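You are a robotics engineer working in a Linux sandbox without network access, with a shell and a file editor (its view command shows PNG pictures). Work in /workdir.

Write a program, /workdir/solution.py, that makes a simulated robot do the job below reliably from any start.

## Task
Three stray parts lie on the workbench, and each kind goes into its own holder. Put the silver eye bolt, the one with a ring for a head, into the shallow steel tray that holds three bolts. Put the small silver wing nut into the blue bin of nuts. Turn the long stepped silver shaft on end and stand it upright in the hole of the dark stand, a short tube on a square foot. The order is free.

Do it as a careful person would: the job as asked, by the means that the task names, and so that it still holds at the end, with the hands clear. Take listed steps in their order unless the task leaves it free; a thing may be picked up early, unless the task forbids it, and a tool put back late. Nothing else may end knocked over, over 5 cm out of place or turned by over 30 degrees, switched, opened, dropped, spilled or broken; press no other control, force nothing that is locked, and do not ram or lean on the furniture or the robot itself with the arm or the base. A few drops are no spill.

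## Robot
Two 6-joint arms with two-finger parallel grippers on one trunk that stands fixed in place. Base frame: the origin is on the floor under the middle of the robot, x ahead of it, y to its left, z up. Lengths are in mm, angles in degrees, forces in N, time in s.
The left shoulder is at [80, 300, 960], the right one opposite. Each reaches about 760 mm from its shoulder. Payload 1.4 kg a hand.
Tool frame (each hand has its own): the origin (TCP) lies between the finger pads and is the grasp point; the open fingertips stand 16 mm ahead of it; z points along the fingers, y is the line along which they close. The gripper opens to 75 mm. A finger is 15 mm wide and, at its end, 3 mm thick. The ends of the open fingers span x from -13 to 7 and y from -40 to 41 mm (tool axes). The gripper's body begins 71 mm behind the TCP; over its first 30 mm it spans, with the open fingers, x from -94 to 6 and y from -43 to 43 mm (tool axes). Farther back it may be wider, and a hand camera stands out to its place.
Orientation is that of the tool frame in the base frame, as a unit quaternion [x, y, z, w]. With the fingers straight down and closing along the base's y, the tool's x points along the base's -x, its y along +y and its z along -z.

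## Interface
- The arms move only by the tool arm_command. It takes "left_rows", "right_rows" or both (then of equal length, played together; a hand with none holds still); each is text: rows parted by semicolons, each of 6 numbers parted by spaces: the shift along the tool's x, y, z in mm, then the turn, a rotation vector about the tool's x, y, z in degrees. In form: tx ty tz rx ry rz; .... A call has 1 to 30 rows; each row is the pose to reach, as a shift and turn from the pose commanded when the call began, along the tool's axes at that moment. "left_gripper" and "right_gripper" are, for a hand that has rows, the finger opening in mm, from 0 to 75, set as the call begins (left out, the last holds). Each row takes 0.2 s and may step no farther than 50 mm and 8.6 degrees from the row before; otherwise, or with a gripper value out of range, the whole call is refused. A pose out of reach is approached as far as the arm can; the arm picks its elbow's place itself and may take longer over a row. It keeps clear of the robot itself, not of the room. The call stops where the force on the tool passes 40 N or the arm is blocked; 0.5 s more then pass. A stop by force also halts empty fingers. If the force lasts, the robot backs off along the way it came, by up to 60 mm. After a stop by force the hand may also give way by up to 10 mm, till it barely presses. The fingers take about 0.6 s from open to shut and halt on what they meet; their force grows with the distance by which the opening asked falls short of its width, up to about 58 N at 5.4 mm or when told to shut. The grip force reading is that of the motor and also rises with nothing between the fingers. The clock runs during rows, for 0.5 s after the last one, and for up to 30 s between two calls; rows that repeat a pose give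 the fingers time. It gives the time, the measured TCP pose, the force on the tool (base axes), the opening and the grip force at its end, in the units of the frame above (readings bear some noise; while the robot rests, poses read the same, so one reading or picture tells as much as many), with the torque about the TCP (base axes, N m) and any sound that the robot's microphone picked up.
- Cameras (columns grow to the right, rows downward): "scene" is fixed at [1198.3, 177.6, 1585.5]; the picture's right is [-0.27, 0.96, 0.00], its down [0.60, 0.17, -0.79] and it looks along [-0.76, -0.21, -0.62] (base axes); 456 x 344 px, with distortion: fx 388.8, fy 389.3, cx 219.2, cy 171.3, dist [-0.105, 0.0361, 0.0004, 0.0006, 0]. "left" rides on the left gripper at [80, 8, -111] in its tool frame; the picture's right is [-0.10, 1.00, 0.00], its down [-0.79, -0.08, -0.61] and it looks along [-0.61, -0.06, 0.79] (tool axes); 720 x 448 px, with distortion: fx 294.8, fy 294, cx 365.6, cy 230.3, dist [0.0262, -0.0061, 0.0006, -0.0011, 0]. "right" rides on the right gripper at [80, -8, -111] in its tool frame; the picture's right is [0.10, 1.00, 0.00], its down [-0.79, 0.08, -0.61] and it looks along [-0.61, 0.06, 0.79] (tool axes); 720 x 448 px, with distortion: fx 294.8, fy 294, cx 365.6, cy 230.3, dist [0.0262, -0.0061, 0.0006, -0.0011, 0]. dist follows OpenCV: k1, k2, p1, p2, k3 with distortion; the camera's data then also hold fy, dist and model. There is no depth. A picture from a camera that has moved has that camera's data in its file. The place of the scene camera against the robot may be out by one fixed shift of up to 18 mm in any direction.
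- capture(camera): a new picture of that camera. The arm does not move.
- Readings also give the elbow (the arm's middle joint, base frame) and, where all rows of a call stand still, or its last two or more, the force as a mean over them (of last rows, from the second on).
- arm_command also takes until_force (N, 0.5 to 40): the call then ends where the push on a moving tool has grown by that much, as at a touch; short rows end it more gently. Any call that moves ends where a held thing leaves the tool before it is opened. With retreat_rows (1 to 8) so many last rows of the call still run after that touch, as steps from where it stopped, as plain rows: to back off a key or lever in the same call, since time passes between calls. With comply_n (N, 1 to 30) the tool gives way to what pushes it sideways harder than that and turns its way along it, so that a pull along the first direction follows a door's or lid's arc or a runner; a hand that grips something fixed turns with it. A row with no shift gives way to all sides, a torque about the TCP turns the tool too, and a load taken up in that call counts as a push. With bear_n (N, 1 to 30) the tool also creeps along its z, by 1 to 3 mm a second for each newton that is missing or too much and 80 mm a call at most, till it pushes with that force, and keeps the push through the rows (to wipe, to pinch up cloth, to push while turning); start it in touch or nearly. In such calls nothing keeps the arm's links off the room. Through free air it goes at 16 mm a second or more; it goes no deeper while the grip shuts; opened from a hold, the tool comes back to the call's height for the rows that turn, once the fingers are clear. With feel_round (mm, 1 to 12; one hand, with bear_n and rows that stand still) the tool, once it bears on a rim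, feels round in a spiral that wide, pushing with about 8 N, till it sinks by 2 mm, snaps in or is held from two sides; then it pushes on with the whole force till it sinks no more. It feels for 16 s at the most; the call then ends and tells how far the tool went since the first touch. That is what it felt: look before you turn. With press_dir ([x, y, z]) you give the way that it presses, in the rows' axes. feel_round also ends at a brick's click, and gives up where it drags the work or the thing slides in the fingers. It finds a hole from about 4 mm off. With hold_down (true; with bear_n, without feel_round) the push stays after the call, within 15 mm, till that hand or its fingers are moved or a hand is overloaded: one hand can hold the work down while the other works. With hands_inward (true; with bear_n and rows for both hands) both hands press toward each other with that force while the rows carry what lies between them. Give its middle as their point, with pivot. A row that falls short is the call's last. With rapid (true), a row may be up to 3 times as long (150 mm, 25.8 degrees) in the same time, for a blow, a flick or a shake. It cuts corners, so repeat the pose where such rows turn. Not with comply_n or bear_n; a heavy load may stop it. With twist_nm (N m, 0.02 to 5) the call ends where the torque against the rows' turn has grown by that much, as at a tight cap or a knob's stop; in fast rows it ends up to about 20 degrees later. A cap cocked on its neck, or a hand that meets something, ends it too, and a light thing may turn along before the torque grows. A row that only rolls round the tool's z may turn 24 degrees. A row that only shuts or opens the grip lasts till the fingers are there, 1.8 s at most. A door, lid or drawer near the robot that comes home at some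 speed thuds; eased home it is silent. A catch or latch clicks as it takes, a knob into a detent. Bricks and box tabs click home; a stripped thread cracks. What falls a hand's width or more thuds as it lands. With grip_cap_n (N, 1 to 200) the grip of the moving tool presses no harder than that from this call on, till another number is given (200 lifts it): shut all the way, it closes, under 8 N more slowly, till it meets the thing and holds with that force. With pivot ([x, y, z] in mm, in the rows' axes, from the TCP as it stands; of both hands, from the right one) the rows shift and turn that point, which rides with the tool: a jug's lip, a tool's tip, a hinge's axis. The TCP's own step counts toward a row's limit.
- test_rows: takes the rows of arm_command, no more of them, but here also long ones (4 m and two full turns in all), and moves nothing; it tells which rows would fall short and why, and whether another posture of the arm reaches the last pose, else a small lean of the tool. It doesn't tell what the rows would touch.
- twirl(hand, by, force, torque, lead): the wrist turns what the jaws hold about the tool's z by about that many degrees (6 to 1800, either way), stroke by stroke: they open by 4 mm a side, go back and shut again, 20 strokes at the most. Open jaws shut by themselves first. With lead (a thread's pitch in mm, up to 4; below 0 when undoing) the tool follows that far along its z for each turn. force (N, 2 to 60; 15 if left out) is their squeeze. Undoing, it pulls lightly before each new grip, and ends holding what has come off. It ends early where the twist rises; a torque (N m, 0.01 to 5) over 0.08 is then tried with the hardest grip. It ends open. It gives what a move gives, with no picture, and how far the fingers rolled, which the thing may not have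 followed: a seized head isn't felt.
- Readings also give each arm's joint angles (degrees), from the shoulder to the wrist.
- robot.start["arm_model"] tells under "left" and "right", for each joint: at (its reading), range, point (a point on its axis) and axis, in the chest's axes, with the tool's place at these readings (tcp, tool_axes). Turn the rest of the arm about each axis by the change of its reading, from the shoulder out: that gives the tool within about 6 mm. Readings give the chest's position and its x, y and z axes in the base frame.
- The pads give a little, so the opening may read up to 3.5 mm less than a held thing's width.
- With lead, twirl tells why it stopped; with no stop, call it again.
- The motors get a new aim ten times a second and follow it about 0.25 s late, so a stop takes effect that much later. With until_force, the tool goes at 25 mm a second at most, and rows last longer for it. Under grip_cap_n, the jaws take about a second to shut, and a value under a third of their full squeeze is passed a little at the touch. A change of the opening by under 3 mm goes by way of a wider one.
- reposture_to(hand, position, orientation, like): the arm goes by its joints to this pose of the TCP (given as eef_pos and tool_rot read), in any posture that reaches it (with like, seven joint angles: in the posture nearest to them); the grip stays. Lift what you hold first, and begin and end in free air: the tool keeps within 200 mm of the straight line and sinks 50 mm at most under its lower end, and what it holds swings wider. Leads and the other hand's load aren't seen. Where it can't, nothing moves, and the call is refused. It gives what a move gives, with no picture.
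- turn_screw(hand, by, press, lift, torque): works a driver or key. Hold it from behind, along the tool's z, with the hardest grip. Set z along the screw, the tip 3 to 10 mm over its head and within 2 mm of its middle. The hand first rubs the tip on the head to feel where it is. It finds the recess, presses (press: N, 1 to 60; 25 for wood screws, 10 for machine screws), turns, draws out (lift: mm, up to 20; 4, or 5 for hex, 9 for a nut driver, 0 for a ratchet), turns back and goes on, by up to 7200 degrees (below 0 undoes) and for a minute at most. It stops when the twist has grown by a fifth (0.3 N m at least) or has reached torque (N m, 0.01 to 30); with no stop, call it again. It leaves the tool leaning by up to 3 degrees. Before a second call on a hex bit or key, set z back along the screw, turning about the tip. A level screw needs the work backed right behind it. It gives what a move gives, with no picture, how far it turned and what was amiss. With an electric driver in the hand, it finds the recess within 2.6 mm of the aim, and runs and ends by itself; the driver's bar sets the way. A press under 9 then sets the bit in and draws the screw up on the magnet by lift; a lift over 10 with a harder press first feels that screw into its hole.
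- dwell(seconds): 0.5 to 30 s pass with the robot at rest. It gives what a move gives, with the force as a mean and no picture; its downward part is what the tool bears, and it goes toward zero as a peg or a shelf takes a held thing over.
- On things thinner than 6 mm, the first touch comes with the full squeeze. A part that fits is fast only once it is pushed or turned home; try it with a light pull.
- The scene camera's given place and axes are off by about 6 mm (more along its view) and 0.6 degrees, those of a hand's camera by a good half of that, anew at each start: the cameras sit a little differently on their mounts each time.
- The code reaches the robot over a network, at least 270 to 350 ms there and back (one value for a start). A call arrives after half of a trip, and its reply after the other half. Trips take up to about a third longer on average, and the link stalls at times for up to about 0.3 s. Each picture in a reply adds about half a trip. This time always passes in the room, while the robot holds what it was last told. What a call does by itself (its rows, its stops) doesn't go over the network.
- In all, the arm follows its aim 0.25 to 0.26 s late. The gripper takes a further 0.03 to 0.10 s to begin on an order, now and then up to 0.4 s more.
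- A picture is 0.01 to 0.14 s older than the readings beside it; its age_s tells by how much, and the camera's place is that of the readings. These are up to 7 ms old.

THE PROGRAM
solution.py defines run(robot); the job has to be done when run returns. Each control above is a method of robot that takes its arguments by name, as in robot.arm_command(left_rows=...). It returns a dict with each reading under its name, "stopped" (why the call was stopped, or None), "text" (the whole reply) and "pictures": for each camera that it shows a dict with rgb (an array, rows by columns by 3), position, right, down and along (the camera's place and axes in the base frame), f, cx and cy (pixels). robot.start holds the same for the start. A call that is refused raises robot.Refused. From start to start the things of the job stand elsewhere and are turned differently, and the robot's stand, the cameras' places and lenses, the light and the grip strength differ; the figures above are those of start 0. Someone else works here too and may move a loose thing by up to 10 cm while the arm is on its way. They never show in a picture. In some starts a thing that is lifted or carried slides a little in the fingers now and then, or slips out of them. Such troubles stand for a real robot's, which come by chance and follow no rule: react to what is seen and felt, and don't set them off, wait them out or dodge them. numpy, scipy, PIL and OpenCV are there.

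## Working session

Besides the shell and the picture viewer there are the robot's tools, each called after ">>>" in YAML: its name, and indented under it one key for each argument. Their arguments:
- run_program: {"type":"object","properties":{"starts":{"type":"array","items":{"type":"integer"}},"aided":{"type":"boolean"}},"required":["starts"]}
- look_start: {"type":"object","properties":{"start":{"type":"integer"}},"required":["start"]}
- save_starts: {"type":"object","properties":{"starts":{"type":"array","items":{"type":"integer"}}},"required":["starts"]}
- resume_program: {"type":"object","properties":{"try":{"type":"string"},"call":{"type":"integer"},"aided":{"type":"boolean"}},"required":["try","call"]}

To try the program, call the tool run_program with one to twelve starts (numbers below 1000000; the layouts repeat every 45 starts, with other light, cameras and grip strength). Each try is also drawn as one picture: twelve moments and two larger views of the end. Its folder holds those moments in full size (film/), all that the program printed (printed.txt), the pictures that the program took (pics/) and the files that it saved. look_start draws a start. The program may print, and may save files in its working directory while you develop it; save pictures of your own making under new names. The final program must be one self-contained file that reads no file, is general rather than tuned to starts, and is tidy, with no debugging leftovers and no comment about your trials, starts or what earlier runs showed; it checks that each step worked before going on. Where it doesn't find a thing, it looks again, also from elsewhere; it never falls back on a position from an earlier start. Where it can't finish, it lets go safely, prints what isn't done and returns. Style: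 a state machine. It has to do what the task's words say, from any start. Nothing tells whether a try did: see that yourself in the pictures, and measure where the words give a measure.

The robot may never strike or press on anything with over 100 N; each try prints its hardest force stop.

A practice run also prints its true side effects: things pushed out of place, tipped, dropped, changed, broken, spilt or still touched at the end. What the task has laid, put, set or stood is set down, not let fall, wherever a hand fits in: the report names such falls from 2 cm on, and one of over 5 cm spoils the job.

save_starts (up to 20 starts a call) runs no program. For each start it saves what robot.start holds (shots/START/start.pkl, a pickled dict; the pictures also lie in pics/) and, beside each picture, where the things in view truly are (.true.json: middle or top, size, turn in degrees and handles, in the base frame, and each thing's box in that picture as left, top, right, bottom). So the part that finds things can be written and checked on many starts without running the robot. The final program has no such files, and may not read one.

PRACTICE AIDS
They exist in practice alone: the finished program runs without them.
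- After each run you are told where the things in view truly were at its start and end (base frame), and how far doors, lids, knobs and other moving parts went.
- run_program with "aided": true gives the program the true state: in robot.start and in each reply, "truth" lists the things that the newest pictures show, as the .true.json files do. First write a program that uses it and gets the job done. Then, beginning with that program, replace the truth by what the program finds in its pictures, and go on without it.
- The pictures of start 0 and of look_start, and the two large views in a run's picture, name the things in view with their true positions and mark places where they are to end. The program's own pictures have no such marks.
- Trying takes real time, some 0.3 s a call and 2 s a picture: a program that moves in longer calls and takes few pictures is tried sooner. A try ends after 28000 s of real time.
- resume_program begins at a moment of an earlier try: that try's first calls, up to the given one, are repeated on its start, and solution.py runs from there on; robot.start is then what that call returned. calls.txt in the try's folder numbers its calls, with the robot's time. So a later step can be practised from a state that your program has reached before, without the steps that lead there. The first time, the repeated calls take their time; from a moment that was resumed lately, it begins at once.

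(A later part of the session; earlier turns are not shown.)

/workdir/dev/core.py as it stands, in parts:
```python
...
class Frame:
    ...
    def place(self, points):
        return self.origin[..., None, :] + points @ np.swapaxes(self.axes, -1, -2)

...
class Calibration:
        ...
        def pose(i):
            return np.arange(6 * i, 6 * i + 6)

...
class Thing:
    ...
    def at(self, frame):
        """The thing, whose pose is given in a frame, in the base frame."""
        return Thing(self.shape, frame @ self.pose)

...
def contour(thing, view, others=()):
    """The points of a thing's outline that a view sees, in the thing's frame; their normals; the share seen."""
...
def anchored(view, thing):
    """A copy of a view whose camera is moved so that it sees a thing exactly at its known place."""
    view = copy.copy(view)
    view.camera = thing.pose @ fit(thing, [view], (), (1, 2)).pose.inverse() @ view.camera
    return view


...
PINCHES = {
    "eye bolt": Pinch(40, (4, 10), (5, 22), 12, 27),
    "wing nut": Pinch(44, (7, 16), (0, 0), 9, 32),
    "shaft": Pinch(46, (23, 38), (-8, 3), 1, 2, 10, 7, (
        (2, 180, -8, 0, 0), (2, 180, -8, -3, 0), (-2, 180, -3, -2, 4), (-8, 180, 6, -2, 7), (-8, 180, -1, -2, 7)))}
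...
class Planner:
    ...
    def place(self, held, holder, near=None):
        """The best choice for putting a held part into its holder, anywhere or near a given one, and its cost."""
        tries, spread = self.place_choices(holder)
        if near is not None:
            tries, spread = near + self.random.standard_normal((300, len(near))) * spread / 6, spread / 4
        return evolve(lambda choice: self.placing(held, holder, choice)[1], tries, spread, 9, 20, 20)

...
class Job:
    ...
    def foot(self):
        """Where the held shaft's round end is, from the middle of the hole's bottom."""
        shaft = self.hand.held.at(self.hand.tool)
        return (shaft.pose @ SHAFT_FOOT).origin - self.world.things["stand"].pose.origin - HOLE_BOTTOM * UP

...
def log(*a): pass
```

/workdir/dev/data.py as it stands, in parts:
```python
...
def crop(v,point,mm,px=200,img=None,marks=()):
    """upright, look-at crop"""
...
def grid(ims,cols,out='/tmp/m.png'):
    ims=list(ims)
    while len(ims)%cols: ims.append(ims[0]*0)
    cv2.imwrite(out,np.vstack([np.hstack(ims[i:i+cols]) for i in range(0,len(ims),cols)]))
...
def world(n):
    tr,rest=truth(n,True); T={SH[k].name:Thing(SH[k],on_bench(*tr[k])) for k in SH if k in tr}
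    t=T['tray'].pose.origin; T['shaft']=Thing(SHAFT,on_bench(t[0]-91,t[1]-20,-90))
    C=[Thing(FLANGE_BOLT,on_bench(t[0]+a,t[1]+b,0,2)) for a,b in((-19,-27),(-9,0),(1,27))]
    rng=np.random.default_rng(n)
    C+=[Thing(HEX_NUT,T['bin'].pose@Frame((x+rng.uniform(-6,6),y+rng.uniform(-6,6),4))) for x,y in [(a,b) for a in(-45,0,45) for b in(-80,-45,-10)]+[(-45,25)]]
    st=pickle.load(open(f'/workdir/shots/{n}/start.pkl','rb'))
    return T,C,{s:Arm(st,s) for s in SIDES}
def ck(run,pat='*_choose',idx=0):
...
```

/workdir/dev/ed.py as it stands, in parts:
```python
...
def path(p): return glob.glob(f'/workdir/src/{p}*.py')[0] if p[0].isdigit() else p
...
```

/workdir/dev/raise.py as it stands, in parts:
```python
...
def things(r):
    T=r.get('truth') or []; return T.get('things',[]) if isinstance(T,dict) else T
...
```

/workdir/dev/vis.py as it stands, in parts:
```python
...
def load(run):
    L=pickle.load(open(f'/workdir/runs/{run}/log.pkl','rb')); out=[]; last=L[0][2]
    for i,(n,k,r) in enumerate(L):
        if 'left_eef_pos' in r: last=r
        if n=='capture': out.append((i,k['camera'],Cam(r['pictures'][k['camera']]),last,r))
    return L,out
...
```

```bash
cd /workdir; cat src/40_things.py; grep -n "SHAFT\|STAND\|HOLE" src/25_shapes.py
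```

```text
# ---------------------------------------------------------------- finding things

SEARCHED = (430, 920, -500, 420)
OVERLAP = 0.4
BLURS = (3.5, 1.6, 0.7)


@dataclass(eq=False)
class Thing:
    """A shape at a pose, with the views that it was fitted to and how well it matched them."""
    shape: Shape
    pose: Frame
    match: float = 0.0
    views: tuple = ()

    @property
    def centre(self):
        return self.pose.place(np.array([self.shape.centre], float))[..., 0, :]

    @property
    def balls(self):
        return self.pose.place(self.shape.balls[:, :3]), self.shape.balls[:, 3]

    def at(self, frame):
        """The thing, whose pose is given in a frame, in the base frame."""
        return Thing(self.shape, frame @ self.pose)

    def distance(self, points):
        return self.shape.distance((points - self.pose.origin[..., None, :]) @ self.pose.axes)

    def beside(self, points):
        """Signed distance of points from the thing as seen from above."""
        return self.distance(points * (1, 1, 0) + (0, 0, BENCH + self.shape.levels[0][1]))

    def hides(self, points, eye):
        return self.shape.hides(*((place - self.pose.origin) @ self.pose.axes for place in (points, eye)))


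@lru_cache(maxsize=10)
def materials(view):
    """For each pixel: how unlike the bench it is, and how like each colour of the things."""
    colour = np.log(blur(view.rgb.astype(np.float32), 0.7) + 8)
    tone = np.dstack([colour.mean(-1), colour[..., 0] - colour[..., 2], np.ones(view.wood.shape, np.float32)])
    known = cv2.resize(tone * view.wood[..., None], None, fx=0.25, fy=0.25, interpolation=cv2.INTER_AREA)
    bench = cv2.resize(blur(known, 7) + 1e-3 * known.mean((0, 1)) + 1e-9, tuple(view.size))
    darker, cooler = (bench[..., i] / bench[..., 2] - tone[..., i] for i in (0, 1))
    glare = cv2.morphologyEx((view.rgb.min(-1) > 215).astype(np.uint8), cv2.MORPH_OPEN, np.ones((7, 7), np.uint8))
    strange = np.clip(np.hypot(darker / 0.4, cooler / 0.2) * 1.5 - 0.5, 0, 1) * (1 - glare)
    strange = cv2.morphologyEx(strange, cv2.MORPH_CLOSE, np.ones((3, 3), np.uint8))
    blue = np.clip((-tone[..., 1] - 0.25) / 0.2, 0, 1)
    grey = (1 - blue) * np.clip((0.2 + cooler) / 0.15, 0, 1)
    images = {"strange": strange, "blue": blue, "steel": grey * np.clip((1.9 - darker) / 0.5, 0, 1),
              "dark": grey * np.clip((darker - 0.5) / 0.3, 0, 1)}
    return {name: (1 + 254 * image).astype(np.uint8) * (view.depth == 255) for name, image in images.items()}


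@lru_cache(maxsize=10)
def edge_fields(view):
    """The picture's edges as unit vectors of twice their normal's angle, for each of BLURS."""
    colour = np.log(blur(view.rgb.astype(np.float32), 0.7) + 12)
    tone = np.dstack([colour.mean(-1), colour[..., 0] - colour[..., 2]])
    across, down = cv2.Sobel(tone, -1, 1, 0, scale=1 / 8), cv2.Sobel(tone, -1, 0, 1, scale=1 / 8)
    field = np.dstack([(across ** 2 - down ** 2).sum(-1), (2 * across * down).sum(-1)])
    field /= cv2.dilate(length(field), np.ones((3, 3), np.uint8))[..., None] + 0.04 ** 2
    return [(np.tanh(blur(field, sigma) * max(1, 0.7 * sigma)) * 127).astype(np.int8) for sigma in BLURS]


def doubled_normal(step):
    """What an edge field shows on a line that runs along a step in the picture."""
    angle = 2 * np.arctan2(step[..., 0], -step[..., 1])
    return np.stack([np.cos(angle), np.sin(angle)], -1)


def contour(thing, view, others=()):
    """The points of a thing's outline that a view sees, in the thing's frame; their normals; the share seen."""
    eye = (view.camera.origin - thing.pose.origin) @ thing.pose.axes
    places, along, radius = np.split(thing.shape.outline, [3, 6], 1)
    normal = np.cross(along, places - eye)
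    points = places + normal / length(normal)[:, None] * radius
    facing = ~thing.shape.hides(points, eye)
    points, along = points[facing], along[facing]
    placed = thing.pose.place(points)
    shown = view.shows(placed)
    for other in others:
        shown &= ~other.hides(placed, view.camera.origin)
    step = view.project(thing.pose.place(points + along)[shown]) - view.project(placed[shown])
    return points[shown], doubled_normal(step) * length(step)[:, None], shown.mean()


def slide(pose, change):
    """A pose moved in the plane of the bench by x, y and yaw."""
    return Frame(pose.origin + change * (1, 1, 0), turn(2, change[..., 2]) @ pose.axes)


def fit(thing, views, others=(), stages=(0, 1, 2), move=slide, spread=None):
    """Moves a thing till its outline lies on the edges in the views; its match tells how well it does."""
    views = tuple(view for view in views if contour(thing, view, others)[2] > 0.3)
    spread = np.array([6, 6, 480 / max(thing.shape.reach, 30)] if spread is None else spread)
    count = len(spread)
    for stage in stages:
        probes = move(thing.pose, np.vstack([np.zeros(count), np.eye(count)]))
        terms = []
        for view in views:
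            points, normals = contour(thing, view, others)[:2]
            pixels = view.project(probes.place(points)).astype(np.float32).reshape(count + 1, -1)
            if len(points) > 5:
                field = edge_fields(view)[stage].astype(np.float32)
                terms.append((field, pixels[0], pixels[1:] - pixels[0], normals.ravel().astype(np.float32) / 127))
        if not terms:
            return Thing(thing.shape, thing.pose)
        sizes = np.array([length(term[3].reshape(-1, 2)).sum() * 127 for term in terms])

        def responses(changes):
            return np.array([
                cv2.remap(field, (start + changes.astype(np.float32) @ slope).reshape(len(changes), -1, 2), None,
                          cv2.INTER_LINEAR).reshape(len(changes), -1) @ normals
                for field, start, slope, normals in terms])

        def cost(changes):
            return 0.002 * ((changes / spread) ** 2).sum(-1) - responses(changes).sum(0) / sizes.sum()

        tries = np.stack(table(*[np.linspace(-1, 1, 5 if count == 3 else 3)] * count), -1) * spread / 2.5 ** stage
        change = evolve(cost, tries, spread / 2.5 ** stage / 2, count, 4, 15)[0]
        match = np.sort(responses(change[None])[:, 0] / sizes)[-thing.shape.witnesses:].mean()
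        thing = Thing(thing.shape, move(thing.pose, change), float(match), views)
    return thing


def leant(pose, change):
    """The shaft's pose, shifted along its own axes and leant about its foot, around its y and z."""
    turned = spin(np.concatenate([0 * change[..., :1], change[..., 3:]], -1))
    return pose @ SHAFT_FOOT @ Frame(change[..., :3], turned) @ SHAFT_FOOT.inverse()


def fit_upright(shaft, views):
    """Fits the upright shaft, which can turn between the pads but hardly lean across them."""
    return fit(shaft, views, (), (0, 1, 2), leant, (5, 5, 5, 2, 0.5))


def fit_held(held, tool, views):
    """The best match for the upright shaft, which may have turned between the pads and slid along its axis."""
    def slip(pose, change):
        x, z, angle = np.moveaxis(change, -1, 0)
        return tool @ Frame(np.stack([x, 0 * x, z], -1), turn(1, angle)) @ tool.inverse() @ pose

    starts = [Thing(SHAFT, slip(tool @ held.pose, np.array([0, 0, angle]))) for angle in range(-40, 41, 10)]
    found = sorted((fit(shaft, views, (), (0, 1), slip, (4, 8, 6)) for shaft in starts), key=lambda shaft: -shaft.match)
    found = [fit_upright(Thing(SHAFT, shaft.pose @ Frame((along, 0, 0))), views)
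             for shaft in found[:2] for along in range(-27, 46, 9)]
    log("held", *[f"{shaft.match:.2f}/{(shaft.centre - held.at(tool).centre)[2]:.0f}" for shaft in found])
    return max(found, key=lambda shaft: shaft.match - length(shaft.centre - held.at(tool).centre) / 1000)


def anchored(view, thing):
    """A copy of a view whose camera is moved so that it sees a thing exactly at its known place."""
    view = copy.copy(view)
    view.camera = thing.pose @ fit(thing, [view], (), (1, 2)).pose.inverse() @ view.camera
    return view


def candidates(shape, views, others, area, count=16):
    """Places where no view sees wood through a thing but some do around it, each with its score."""
    step = 3.0 if shape.reach > 60 else 2.0
    reach = np.arange(-int(shape.reach / step) - 5, int(shape.reach / step) + 6) * step
    yaws = np.arange(0, shape.period, np.clip(600 / shape.reach, 6, 20))
    points = bench_grid(area, step)
    score = np.zeros((len(yaws),) + points.shape[:2], np.float32)
    for level, section in shape.levels:
        points[..., 2] = BENCH + level
        strange, colour = (np.array([view.sample(materials(view)[name], points) for view in views])
                           for name in ("strange", shape.colour))
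        solid = (strange.sum(0, np.float32) / 255 / np.maximum((strange > 0).sum(0, np.float32), 1)) ** 2
        free = np.ones_like(solid)
        for other in others:
            free *= other.beside(points) > 3
        body, around = solid * colour.max(0) / 255 * free, solid * free
        for sheet, yaw in zip(score, yaws):
            x, y = np.meshgrid(reach, reach, indexing="ij")
            gap = shape.distance(np.stack([x, y, np.full_like(x, section)], -1) @ turn(2, yaw))
            inside, band = gap <= 0, (gap > 2) & (gap < 9)
            sheet += cv2.filter2D(body, -1, inside / inside.sum(), borderType=cv2.BORDER_CONSTANT)
            sheet -= cv2.filter2D(around, -1, band / band.sum())
    found = []
    for _ in range(count):
        k, i, j = np.unravel_index(score.argmax(), score.shape)
        if score[k, i, j] < 0.15 * len(shape.levels):
            break
        found.append((Thing(shape, on_bench(*points[i, j, :2], yaws[k])), score[k, i, j] / len(shape.levels)))
        alike = abs((yaws - yaws[k] + shape.period / 2) % shape.period - shape.period / 2) < 25
        near = int(max(8, shape.reach / 5) / step)
        score[alike, max(i - near, 0):i + near + 1, max(j - near, 0):j + near + 1] = 0
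    return found


def find(shapes, views, others, area, bench=None):
    """The best match for a thing in an area that is seen twice, clear of the others and on the bench; or None."""
    def ranked(found):
        found = [(thing, score) for thing, score in found
                 if len(thing.views) > 1 and all(np.mean(other.beside(thing.balls[0]) < 0) < OVERLAP for other in others)
                 and (bench is None or bench.margin(thing.centre[None, None]) > -5)]
        return sorted(found, key=lambda pair: -pair[0].match - 0.3 * pair[1])

    found = ranked((fit(thing, views, (), (0, 1)), score)
                   for shape in shapes for thing, score in candidates(shape, views, others, area))
    found = ranked((fit(thing, views, others, (1, 2)), score) for thing, score in found[:4])
    log("found", *[value for pair in found[:2] for value in pair])
    sure = (thing for thing, score in found if thing.match - thing.shape.least_match > 0.3 * max(0.7 - score, 0))
    return next(sure, None)


def scan(shape, box, views, count, known=()):
    """The best matches for a shape on the floor of the tray or bin, apart from the things known to lie there."""
    x, y = table(*[np.arange(11 - half, half - 9, 3) for half in box.shape.floor[:2]])
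    yaws = np.arange(0, shape.period, np.clip(450 / shape.reach, 10, 20))
    poses = box.pose @ Frame(np.c_[x, y, x * 0 + box.shape.floor[2]], turn(2, yaws)[:, None])
    middles = Thing(shape, poses[0]).centre
    views = [view for view in views if view.arm is not None]
    score, weight = np.zeros(poses.origin.shape[:2]), 0.3
    for view in views:
        seen = view.shows(middles) & ~box.hides(middles, view.camera.origin)
        if seen.any():
            field = edge_fields(view)[1].astype(np.float32) / 127
            seen = seen * 250 / length(view.camera.origin - box.pose.origin)
            weight += seen
            typical = np.flatnonzero(seen)[length(middles[seen > 0] - middles[seen > 0].mean(0)).argmin()]
            for sheet, row in zip(score, poses):
                points, normals = contour(Thing(shape, row[typical]), view)[:2]
                if len(points) > 5:
                    response = (view.sample(field, row.place(points)) * normals).sum((1, 2))
                    sheet += response / length(normals).sum() * seen

    def within_walls(pose, play):
        places, radii = Thing(shape, box.pose.inverse() @ pose).balls
        return (abs(places[..., :2]) + radii[:, None] < box.shape.floor[:2] + play).all((-1, -2))

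    def unknown(places):
        return np.all([length(places - thing.centre) > 9 for thing in known], 0)

    score *= within_walls(poses, 1.5) * unknown(middles) / weight
    found = []
    while len(found) < count and score.max() > 0.05:
        best = np.unravel_index(score.argmax(), score.shape)
        found.append(fit(Thing(shape, poses[best]), views, [box], (1, 2)))
        score[:, Thing(shape, poses[best]).distance(middles) < 9] = 0
    found = [thing for thing in found if within_walls(thing.pose, 2.5) and unknown(thing.centre)]
    return sorted(found, key=lambda thing: -thing.match)


def contents(box, views):
    shape, most = CONTENTS[box.shape]
    return [thing for thing in scan(shape, box, views, most + 3)[:most] if thing.match > shape.least_match]


def near_edge(views):
    """The x of the bench's near edge: the line along y on which the views agree most in showing an edge."""
    points = bench_grid((440, 620, -380, 400), 2)
    response, count = 0.0, 0
    for view in views:
        step = view.project(points + (0, 1, 0)) - view.project(points)
        field = view.sample(edge_fields(view)[1].astype(np.float32), points)
        shown = view.shows(points)
        response += ((field * doubled_normal(step)).sum(-1) * shown).sum(1)
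        count += shown.sum(1)
    return points[np.argmax(response / np.maximum(count, 300)), 0, 0]


class Bench:
    """How far each place is from the bench's edge and from things of no known shape."""

    STEP = 4

    def __init__(self, views, things):
        self.edge = near_edge(views)
        points = bench_grid(SEARCHED, self.STEP)
        strange = np.array([view.sample(materials(view)["strange"], points) for view in views])
        for image, view in zip(strange, views):
            for thing in things:
                image[thing.hides(points, view.camera.origin)] = 0
        free = ((strange > 0) & (strange < 128)).sum(0) >= np.maximum(0.4 * (strange > 0).sum(0), 1)
        for thing in things:
            free |= thing.beside(points) < 14
        free = cv2.morphologyEx(free.astype(np.uint8), cv2.MORPH_CLOSE, np.ones((5, 5), np.uint8))
        free = cv2.copyMakeBorder(free * (points[..., 0] > self.edge), 1, 1, 1, 1, cv2.BORDER_CONSTANT, value=0)
        inner, outer = (cv2.distanceTransform(mask, cv2.DIST_L2, 5) for mask in (free, 1 - free))
        self.room = (inner - outer) * self.STEP

    def margin(self, points):
        cells = ((points[..., 1::-1] - SEARCHED[2::-2]) / self.STEP + 1).astype(np.float32)
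        return cv2.remap(self.room, cells, None, cv2.INTER_LINEAR, borderMode=cv2.BORDER_REPLICATE)
105:SHAFT_STEPS = ((95, 42.5, 12.5), (42.5, -27, 16), (-27, -95, 12.5))
106:SHAFT = Shape(
107:    "shaft", [drum((a, 0, 16), (b, 0, 16), r) for a, b, r in SHAFT_STEPS],
108:    np.vstack([wire([(a, 0, 16), (b, 0, 16)], r, 8) for a, b, r in SHAFT_STEPS]
112:SHAFT_FOOT = Frame((95, 0, 16))
138:STAND = Shape(
```

```bash
cd /workdir; cat dev/proxy.py | head -70; sed -n 100,150p src/25_shapes.py; ls dev/*.py | tr '\n' ' '
```

```text
import pickle,time,sys,numpy as np
class Proxy:
    def __init__(s,robot):
        s.r=robot; s.start=robot.start; s.Refused=robot.Refused; s.LOG=[('start',{},robot.start)]; s.f=open('calls.log','w'); s.t=time.time(); s.base=0; s.known={}
    def count(s): return s.base+len(s.LOG)-1
    def note(s,*a):
        with np.printoptions(precision=1,suppress=True,linewidth=200): print(*a,file=s.f,flush=True)
    def __getattr__(s,name):
        def call(**k):
            t=time.time()
            try: r=getattr(s.r,name)(**k)
            except s.Refused as e: s.note(name,'REFUSED',e); raise
            s.LOG.append((name,k,dict(r)))
            h='left' if ('left_rows' in k or k.get('hand')=='left') else 'right'
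            if name=='capture': s.note(f'#{s.count()}',name,k['camera'],f'cpu {t-s.t:.1f}',*s.truth(r))
            else:
                extra=[l for l in r['text'].split('\n') if not l.startswith(('time','left_','right_','chest','left joints','right joints'))]
                s.note(f'#{s.count()}',name[:5],h[0],'n',k.get(h+'_rows','').count(';')+1,{a:b for a,b in k.items() if 'rows' not in a and a not in('orientation','like','position','hand')},'t',r.get('time'),f'cpu {t-s.t:.1f}','pos',r.get(h+'_eef_pos'),'F',r.get(h+'_wrist_force'),'w',r.get(h+'_gripper_width'),r.get(h+'_grasp_force'),*extra,*s.truth(r))
            s.t=time.time()
            return r
        return call
    def truth(s,r):
        T=r.get('truth') or []; T=T.get('things',[]) if isinstance(T,dict) else T; out=[]
        for t in T:
            if t['name'] in ('layshaft','shaft stand','eye bolt','wing nut','bolt tray','parts bin'):
                d='|'+t['name'].split()[-1].replace('layshaft','shaft')+' '+' '.join(f'{v:.0f}' for v in t['centre'])+f" y{t['yaw']:.0f} t{t['tilt']:.0f}"
                if s.known.get(t['name'])!=d: out.append(d); s.known[t['name']]=d
        return out
    def save(s): pickle.dump(s.LOG,open('log.pkl','wb'))
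        outline = np.c_[frame.place(self.outline[:, :3]), self.outline[:, 3:6] @ frame.axes.T, self.outline[:, 6]]
        solids = [(frame @ own, half, radius) for own, half, radius in self.solids]
        return Shape(self.name, solids, outline, self.colour, 360, self.levels, frame.place(np.array([self.centre]))[0])


SHAFT_STEPS = ((95, 42.5, 12.5), (42.5, -27, 16), (-27, -95, 12.5))
SHAFT = Shape(
    "shaft", [drum((a, 0, 16), (b, 0, 16), r) for a, b, r in SHAFT_STEPS],
    np.vstack([wire([(a, 0, 16), (b, 0, 16)], r, 8) for a, b, r in SHAFT_STEPS]
              + [wire(oval((x, 0, 16), (0, r, 0), (0, 0, r)), step=5)
                 for x, r in ((95, 11.5), (42.5, 16), (-27, 16), (-65, 12.5), (-95, 11.5))]),
    "steel", 360, ((16, 16),), (2.6, 0, 16), 8.7, 0.18)
SHAFT_FOOT = Frame((95, 0, 16))
BOLT = Shape(
    "eye bolt", [drum((-26.3, 0, 0), (-26.3, 0, 8), 16.2), drum((-12, 0, 4), (42.5, 0, 4), 4)],
    np.vstack([wire(level_ring(-26.3, 4, 12.6), 3.7, 4), wire([(-9, 0, 4), (42.5, 0, 4)], 4.1, 4),
               wire(oval((42.5, 0, 4), (0, 3.5, 0), (0, 0, 3.5)), step=2)]),
    "steel", 360, ((4, 4),), (-7.5, 0, 4), least_match=0.26)
NUT = Shape(
    "wing nut", [drum((0, 0, 0), (0, 0, 10), 6.5)] + [drum((5 * s, 0, 6), (17.5 * s, 0, 18), 2.5) for s in (1, -1)],
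    np.vstack([wire([(0, 0, 1), (0, 0, 8)], 7, 2)]
              + [wire(level_ring(0, z, r), step=2) for z, r in ((0, 6.7), (9.2, 3.8))]
              + [wire(oval((12 * s, 0, 12), (5.5 * s, 0, 5.5), (-3 * s, 0, 3.1))[np.r_[32:49, :17]], step=2)
                 for s in (1, -1)]),
    "steel", 180, ((5, 5),), (0, 0, 7))
TOPPLED_NUT = NUT.toppled(Frame((0, 7, 7), turn(0, 100)))
TRAY = Shape(
    "tray", open_box(75, 50, 28, 2, 28),
    np.vstack([wire(rectangle(73, 49, 28), step=8), wire(rectangle(70, 47, 2), step=8)]),
    "steel", 180, ((28, 1),))
BIN = Shape(
    "bin", open_box(74, 116, 125, 4, 68),
    np.vstack([wire([(71, 115, 0), (-71, 115, 0), (-71, -113, 0), (71, -113, 0), (71, 115, 0)], step=14),
               wire([(-73, -115, 68), (73, -115, 68)], step=8),
               wire([(-71, -113, 0), (-73, -113, 125), (-73, 116, 125),
                     (73, 116, 125), (73, -113, 125), (71, -113, 0)], step=10)]
              + [wire([(71 * s, 115, 0), (73 * s, 116, 125)], step=10) for s in (1, -1)]),
    "blue", 360, ((2, 2),), least_match=0.15, witnesses=9)
STAND = Shape(
    "stand", [block((-40, -40, 0), (40, 40, 8)), drum((0, 0, 0), (0, 0, 48), 24)],
    np.vstack([wire(rectangle(39, 39, z)) for z in (0, 7)] + [wire([(0, 0, 8), (0, 0, 47.5)], 23.5, 4)]
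              + [wire(level_ring(0, 47.5, r), step=4) for r in (23.5, 13.8)]),
    "dark", 90, ((4, 4), (40, 40)))
FLANGE_BOLT = Shape(
    "bolt", [drum((-19.5, 0, 10), (-13, 0, 9), 9.5), drum((-13, 0, 9), (20, 0, 5), 5)],
    np.vstack([wire([(-19.5, 0, 10), (-13, 0, 9)], 8.7, 2), wire([(-11, 0, 9), (20, 0, 5)], 4.7, 6),
               wire([(-4, 0, 11.5), (20, 0, 8.5)], step=3)]
              + [wire(oval((x, 0, z), (0, r, 0), (r / 7, 0, r)), step=3)
                 for x, z, r in ((-19.5, 10, 8.5), (-13, 9, 8.7), (20, 5, 4.5))]),
    "steel", 360, ((7, 7),), (0, 0, 8), least_match=0.1)
HEX_NUT = Shape(
dev/ba.py dev/bincheck.py dev/cal.py dev/cm.py dev/config.py dev/core.py dev/data.py dev/dls.py dev/dls2.py dev/drawtest.py dev/ed.py dev/edge.py dev/errfit.py dev/errfit2.py dev/ex.py dev/f.py dev/falsefind.py dev/ff2.py dev/flip.py dev/gr.py dev/held.py dev/held2.py dev/jl.py dev/kin.py dev/meas.py dev/mont.py dev/moved.py dev/moved2.py dev/pl.py dev/plans.py dev/proxy.py dev/raise.py dev/reg.py dev/resume.py dev/smoke.py dev/sync.py dev/tail.py dev/verdict.py dev/vis.py 
```

```bash
cd /workdir; cat > dev/inserr.py <<'E'
from data import *
import core,re
def lite(f):
    d=dict(vars(core)); d.update({'P:'+k:v for k,v in PINCHES.items()}); d['PROXY']=None
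    class U(pickle.Unpickler):
        def persistent_load(s,k): return None if k.startswith('/') else d[k]
    return U(open(f,'rb')).load()[0]
for run in sorted(sum([glob.glob(f'/workdir/runs/{r}_start*') for r in sys.argv[1:]],[])):
    fs=sorted(glob.glob(run+'/ck/*_insert.pkl'))
    if not fs: continue
    L=pickle.load(open(run+'/log.pkl','rb')); states=sorted(os.path.basename(f) for f in glob.glob(run+'/ck/*.pkl'))
    for f in fs:
        n=int(os.path.basename(f)[:3]); j=lite(f)
        T=L[n][2].get('truth'); 
        if not T: continue
        T=T.get('things') if isinstance(T,dict) else T
        K={}
        for m in range(n,n-8,-1):
            TT=L[m][2].get('truth') or []; TT=TT.get('things') if isinstance(TT,dict) else TT
            for t in TT: K.setdefault(t['name'],t)
        s,st=K['layshaft'],K['shaft stand']
        est=j.hand.held.at(j.hand.tool); e=est.pose.place(np.array([[0,0,16.]]))[0]-j.world.things['stand'].pose.origin
        t=np.array(s['centre'])-np.r_[st['centre'][:2],860]
        nxt=[x for x in states if int(x[:3])>n][0][4:-4]
        print(run[14:],n,j.hand.side[0],'est',e,'true',t,'err',e-t,'tilt',s['tilt'],'est',np.degrees(est.pose.axes[:2,0]),'foot',j.foot()[:2],nxt)
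print(s)
E
dev/py dev/inserr.py 029 031 032 | cut -c1-200
```

```text
029_start71 244 l est [  0.8   1.1 150.5] true [ -1.  -1. 151.] err [ 1.8  2.1 -0.5] tilt 1 est [-0.  -0.3] foot [0.8 0.6] align
029_start71 294 l est [  0.7   0.7 150.3] true [  1.   2. 151.] err [-0.3 -1.3 -0.7] tilt 1 est [-0.5 -0.1] foot [-0.1  0.4] stand
029_start74 249 l est [ -0.1  -0.9 151.7] true [  0.  -1. 152.] err [-0.1  0.1 -0.3] tilt 0 est [0.5 0.3] foot [ 0.6 -0.3] stand
029_start75 225 l est [ -0.7   0.1 151.1] true [  0.   0. 150.] err [-0.7  0.1  1.1] tilt 1 est [0.8 0.3] foot [0.7 0.6] stand
029_start76 205 l est [  0.6   0.8 145.6] true [  1.   1. 147.] err [-0.4 -0.2 -1.4] tilt 1 est [-0.3 -0.1] foot [0.1 0.6] stand
029_start78 145 l est [ -0.3  -0.6 152.9] true [  0.  -1. 153.] err [-0.3  0.4 -0.1] tilt 0 est [0.3 0.3] foot [ 0.2 -0.1] stand
029_start79 207 l est [ -0.   -0.7 152.7] true [  0.  -1. 153.] err [-0.   0.3 -0.3] tilt 0 est [0.3 0.2] foot [ 0.5 -0.4] stand
029_start80 169 l est [ -0.3  -0.5 150.9] true [  0.  -1. 152.] err [-0.3  0.5 -1.1] tilt 0 est [-0.7 -0.4] foot [-1.5 -1.1] align
029_start80 193 l est [ -0.5   0.3 149.3] true [  0.   0. 150.] err [-0.5  0.3 -0.7] tilt 0 est [-0.1 -0.2] foot [-0.6 -0. ] align
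029_start80 225 l est [  0.2   0.8 151.4] true [  0.   0. 152.] err [ 0.2  0.8 -0.6] tilt 1 est [ 0.5 -0.2] foot [1.  0.6] stand
029_start81 169 l est [  0.5  -0.1 149.7] true [  0.   0. 150.] err [ 0.5 -0.1 -0.3] tilt 0 est [ 0.1 -0.1] foot [ 0.6 -0.3] stand
029_start82 171 l est [ -1.   -0.9 155.4] true [  0.   0. 155.] err [-1.  -0.9  0.4] tilt 0 est [0.5 0.1] foot [-0.2 -0.8] stand
029_start83 151 l est [ -0.5   0.1 152.7] true [ -1.   0. 153.] err [ 0.5  0.1 -0.3] tilt 1 est [0.1 0.1] foot [-0.3  0.3] stand
029_start84 182 l est [  0.4   0.8 154.7] true [  1.   1. 155.] err [-0.6 -0.2 -0.3] tilt 1 est [ 0.6 -0.4] foot [1.4 0.3] stand
029_start90 180 l est [ -0.   -1.3 155.1] true [  0.  -1. 157.] err [-0.  -0.3 -1.9] tilt 1 est [-0.4  0.3] foot [-0.7 -0.9] align
029_start90 205 l est [ -0.6  -0.1 150. ] true [ -1.   0. 150.] err [ 0.4 -0.1 -0. ] tilt 0 est [0.1 0.1] foot [-0.4 -0. ] align
029_start90 230 l est [  0.3   0.7 151.9] true [  0.   1. 152.] err [ 0.3 -0.3 -0.1] tilt 1 est [ 0.4 -0.1] foot [1.  0.6] stand
031_start43 206 l est [ -0.8  -0.3 149. ] true [  0.  -1. 150.] err [-0.8  0.7 -1. ] tilt 0 est [ 0.  -0.2] foot [-0.8 -0.7] stand
031_start44 163 l est [  0.4  -0.2 146.9] true [  0.   0. 148.] err [ 0.4 -0.2 -1.1] tilt 0 est [-0.2  0.2] foot [-0.   0.1] stand
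031_start91 152 l est [ -0.3  -0.4 153.6] true [  0.   0. 154.] err [-0.3 -0.4 -0.4] tilt 0 est [0.2 0.4] foot [0.  0.2] stand
032_start100 224 l est [  0.9   1.2 152.3] true [ -1.   0. 153.] err [ 1.9  1.2 -0.7] tilt 0 est [-0.4 -0.4] foot [0.2 0.5] align
032_start100 252 l est [ -1.5   0.9 152.6] true [ -2.   1. 153.] err [ 0.5 -0.1 -0.4] tilt 1 est [ 0.5 -0.3] foot [-0.7  0.4] stand
032_start101 157 l est [  0.6   1.5 147.6] true [  0.   1. 150.] err [ 0.6  0.5 -2.4] tilt 1 est [-0.4 -0.9] foot [-0.1  0. ] align
032_start101 219 l est [ -2.   -2.9 156.3] true [ -4.  -4. 156.] err [2.  1.1 0.3] tilt 3 est [ 0.9 -0.3] foot [-0.6 -3.4] align
032_start101 276 l est [ -0.8  -0.5 151.8] true [ -3.  -2. 152.] err [ 2.2  1.5 -0.2] tilt 3 est [ 1.  -0.1] foot [ 0.8 -0.7] stand
032_start107 189 l est [-21.4   3.7 148.4] true [-22.   3. 149.] err [ 0.6  0.7 -0.6] tilt 14 est [13.1 -2.7] foot [ 0.3 -0.7] stand
032_start152 227 l est [-21.1   5.2 147. ] true [-21.   6. 147.] err [-0.1 -0.8  0. ] tilt 13 est [12.4 -2.6] foot [-0.6  0.8] stand
032_start43 258 l est [ -2.4   0.3 150.5] true [ -2.  -2. 152.] err [-0.4  2.3 -1.5] tilt 1 est [1.4 0.5] foot [-0.   1.1] align
032_start43 315 l est [ -1.4   1.6 153.7] true [  1.   0. 155.] err [-2.4  1.6 -1.3] tilt 2 est [ 1.6 -0.7] foot [1.3 0.5] align
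032_start43 371 l est [ -1.7   1.9 153. ] true [ -1.   0. 156.] err [-0.7  1.9 -3. ] tilt 2 est [ 1.3 -0.6] foot [0.5 0.9] align
032_start43 404 l est [ -2.2   0.6 151.5] true [ -1.   0. 153.] err [-1.2  0.6 -1.5] tilt 2 est [ 1.6 -0.4] foot [ 0.5 -0. ] align
032_start43 429 l est [ -2.5   0.1 151.1] true [ -1.  -1. 153.] err [-1.5  1.1 -1.9] tilt 1 est [ 1.  -0.4] foot [-0.8 -0.5] align
032_start43 454 l est [ -2.3   0.1 153.1] true [ -1.  -2. 154.] err [-1.3  2.1 -0.9] tilt 2 est [1.5 0.1] foot [0.3 0.3] put_back
032_start43 597 l est [ -2.2  -0.9 146.7] true [  1.   0. 147.] err [-3.2 -0.9 -0.3] tilt 1 est [1.6 0. ] foot [ 0.5 -0.8] align
032_start43 659 l est [ -2.4  -2.2 149.7] true [  1.  -1. 153.] err [-3.4 -1.2 -3.3] tilt 1 est [1.  0.2] foot [-0.7 -1.9] align
032_start43 719 l est [ -3.   -2.1 152.3] true [  0.  -1. 152.] err [-3.  -1.1  0.3] tilt 2 est [ 1.6 -0.5] foot [-0.3 -2.9] align
032_start43 766 l est [ -2.   -2.1 148.8] true [  1.  -2. 151.] err [-3.  -0.1 -2.2] tilt 2 est [ 1.4 -0.5] foot [ 0.4 -2.9] align
032_start43 825 l est [ -4.1  -4.9 152.5] true [  0.  -4. 154.] err [-4.1 -0.9 -1.5] tilt 2 est [1.6 0. ] foot [-1.4 -4.9] align
032_start43 874 l est [ -1.8  -0.7 147.6] true [  1.   1. 148.] err [-2.8 -1.7 -0.4] tilt 1 est [0.7 0.2] foot [-0.7 -0.3] put_back
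032_start44 244 l est [  1.2   2.6 155.4] true [  0.   2. 155.] err [1.2 0.6 0.4] tilt 2 est [ 0.6 -0.3] foot [2.2 2.2] align
032_start44 280 l est [ -0.8  -1.  152.1] true [ -2.  -1. 152.] err [ 1.2 -0.   0.1] tilt 2 est [0.5 0.1] foot [ 0.1 -0.8] stand
032_start71 249 l est [  1.5  -0.  155.4] true [  1.   0. 157.] err [ 0.5 -0.  -1.6] tilt 1 est [ 0.3 -0.2] foot [ 1.9 -0.3] align
032_start71 285 l est [ -1.7   0.9 151.6] true [ -2.   0. 154.] err [ 0.3  0.9 -2.4] tilt 0 est [1.  0.1] foot [-0.2  1.1] align
032_start71 339 l est [ -1.6  -0.2 145.4] true [ -2.   0. 147.] err [ 0.4 -0.2 -1.6] tilt 1 est [-1.  -0.2] foot [-3.3 -0.5] stand
032_start91 187 l est [  0.1  -1.3 154. ] true [  1.   0. 156.] err [-0.9 -1.3 -2. ] tilt 0 est [-0.1  0.1] foot [-0.1 -1.1] stand
032_start96 209 l est [  0.2  -0.1 151.2] true [ -1.   0. 151.] err [ 1.2 -0.1  0.2] tilt 1 est [ 0.5 -0.1] foot [ 0.9 -0.3] stand
032_start97 194 l est [  0.3  -0.2 149.8] true [  0.   0. 151.] err [ 0.3 -0.2 -1.2] tilt 0 est [-0.5  0.2] foot [-0.6  0.1] align
032_start97 228 l est [ -0.2  -1.1 151.7] true [  0.  -1. 153.] err [-0.2 -0.1 -1.3] tilt 0 est [ 0.1 -0. ] foot [-0.  -1.1] align
032_start97 250 l est [  0.5   1.1 148.7] true [  0.   1. 150.] err [ 0.5  0.1 -1.3] tilt 0 est [-0.1 -0.2] foot [0.3 0.8] align
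032_start97 274 l est [ -0.3  -0.  153.4] true [  0.   0. 154.] err [-0.3 -0.  -0.6] tilt 0 est [0.2 0.4] foot [0.  0.7] stand
032_start98 202 l est [ -0.8  -0.7 152.1] true [  0.   1. 153.] err [-0.8 -1.7 -0.9] tilt 1 est [ 1.  -0.1] foot [ 0.8 -0.8] stand
032_start99 228 l est [ -1.4  -0.  151.2] true [ -2.   0. 150.] err [ 0.6 -0.   1.2] tilt 1 est [ 1.5 -0.1] foot [ 1.1 -0.1] align
032_start99 265 l est [ -1.3   0.2 151.4] true [ -1.   1. 153.] err [-0.3 -0.8 -1.6] tilt 0 est [ 0.3 -0.3] foot [-0.8 -0.3] align
032_start99 298 l est [ -0.9   0.1 150.9] true [ -2.   0. 151.] err [ 1.1  0.1 -0.1] tilt 0 est [ 0.7 -0.2] foot [ 0.3 -0.2] stand
{'name': 'layshaft', 'centre': [724.0, -23.0, 1011.0], 'size': [32.0, 32.0, 190.0], 'yaw': -53.0, 'tilt': 0, 'foot_top_z': [916.0, 1106.0]}
```

```bash
cd /workdir; dev/py - <<'E'
from data import *
j=ck('032_start43','659_insert')
st=j.world.things['stand']; sh_=j.hand.held.at(j.hand.tool)
ims=[]
for v in j.world.views[-3:]:
    a=anchored(v,st)
    c=st.pose.origin+(0,0,110)
    m=[(st.pose.place(contour(st,a)[0]),(0,255,0)),(sh_.pose.place(contour(sh_,a)[0]),(0,0,255))]
    ims.append(crop(a,c,280,520,marks=m)); print(a.camera.origin-st.pose.origin, v.camera.origin-a.camera.origin)
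grid(ims,3)
E
```

```text
[ -89.4 -239.7  192.3] [18.1 -7.1  0. ]
[-251.2  -86.4  243.1] [ 0.3 -1.8  0. ]
[-117.8  450.4  859.9] [-4.2  0.8  0. ]
```

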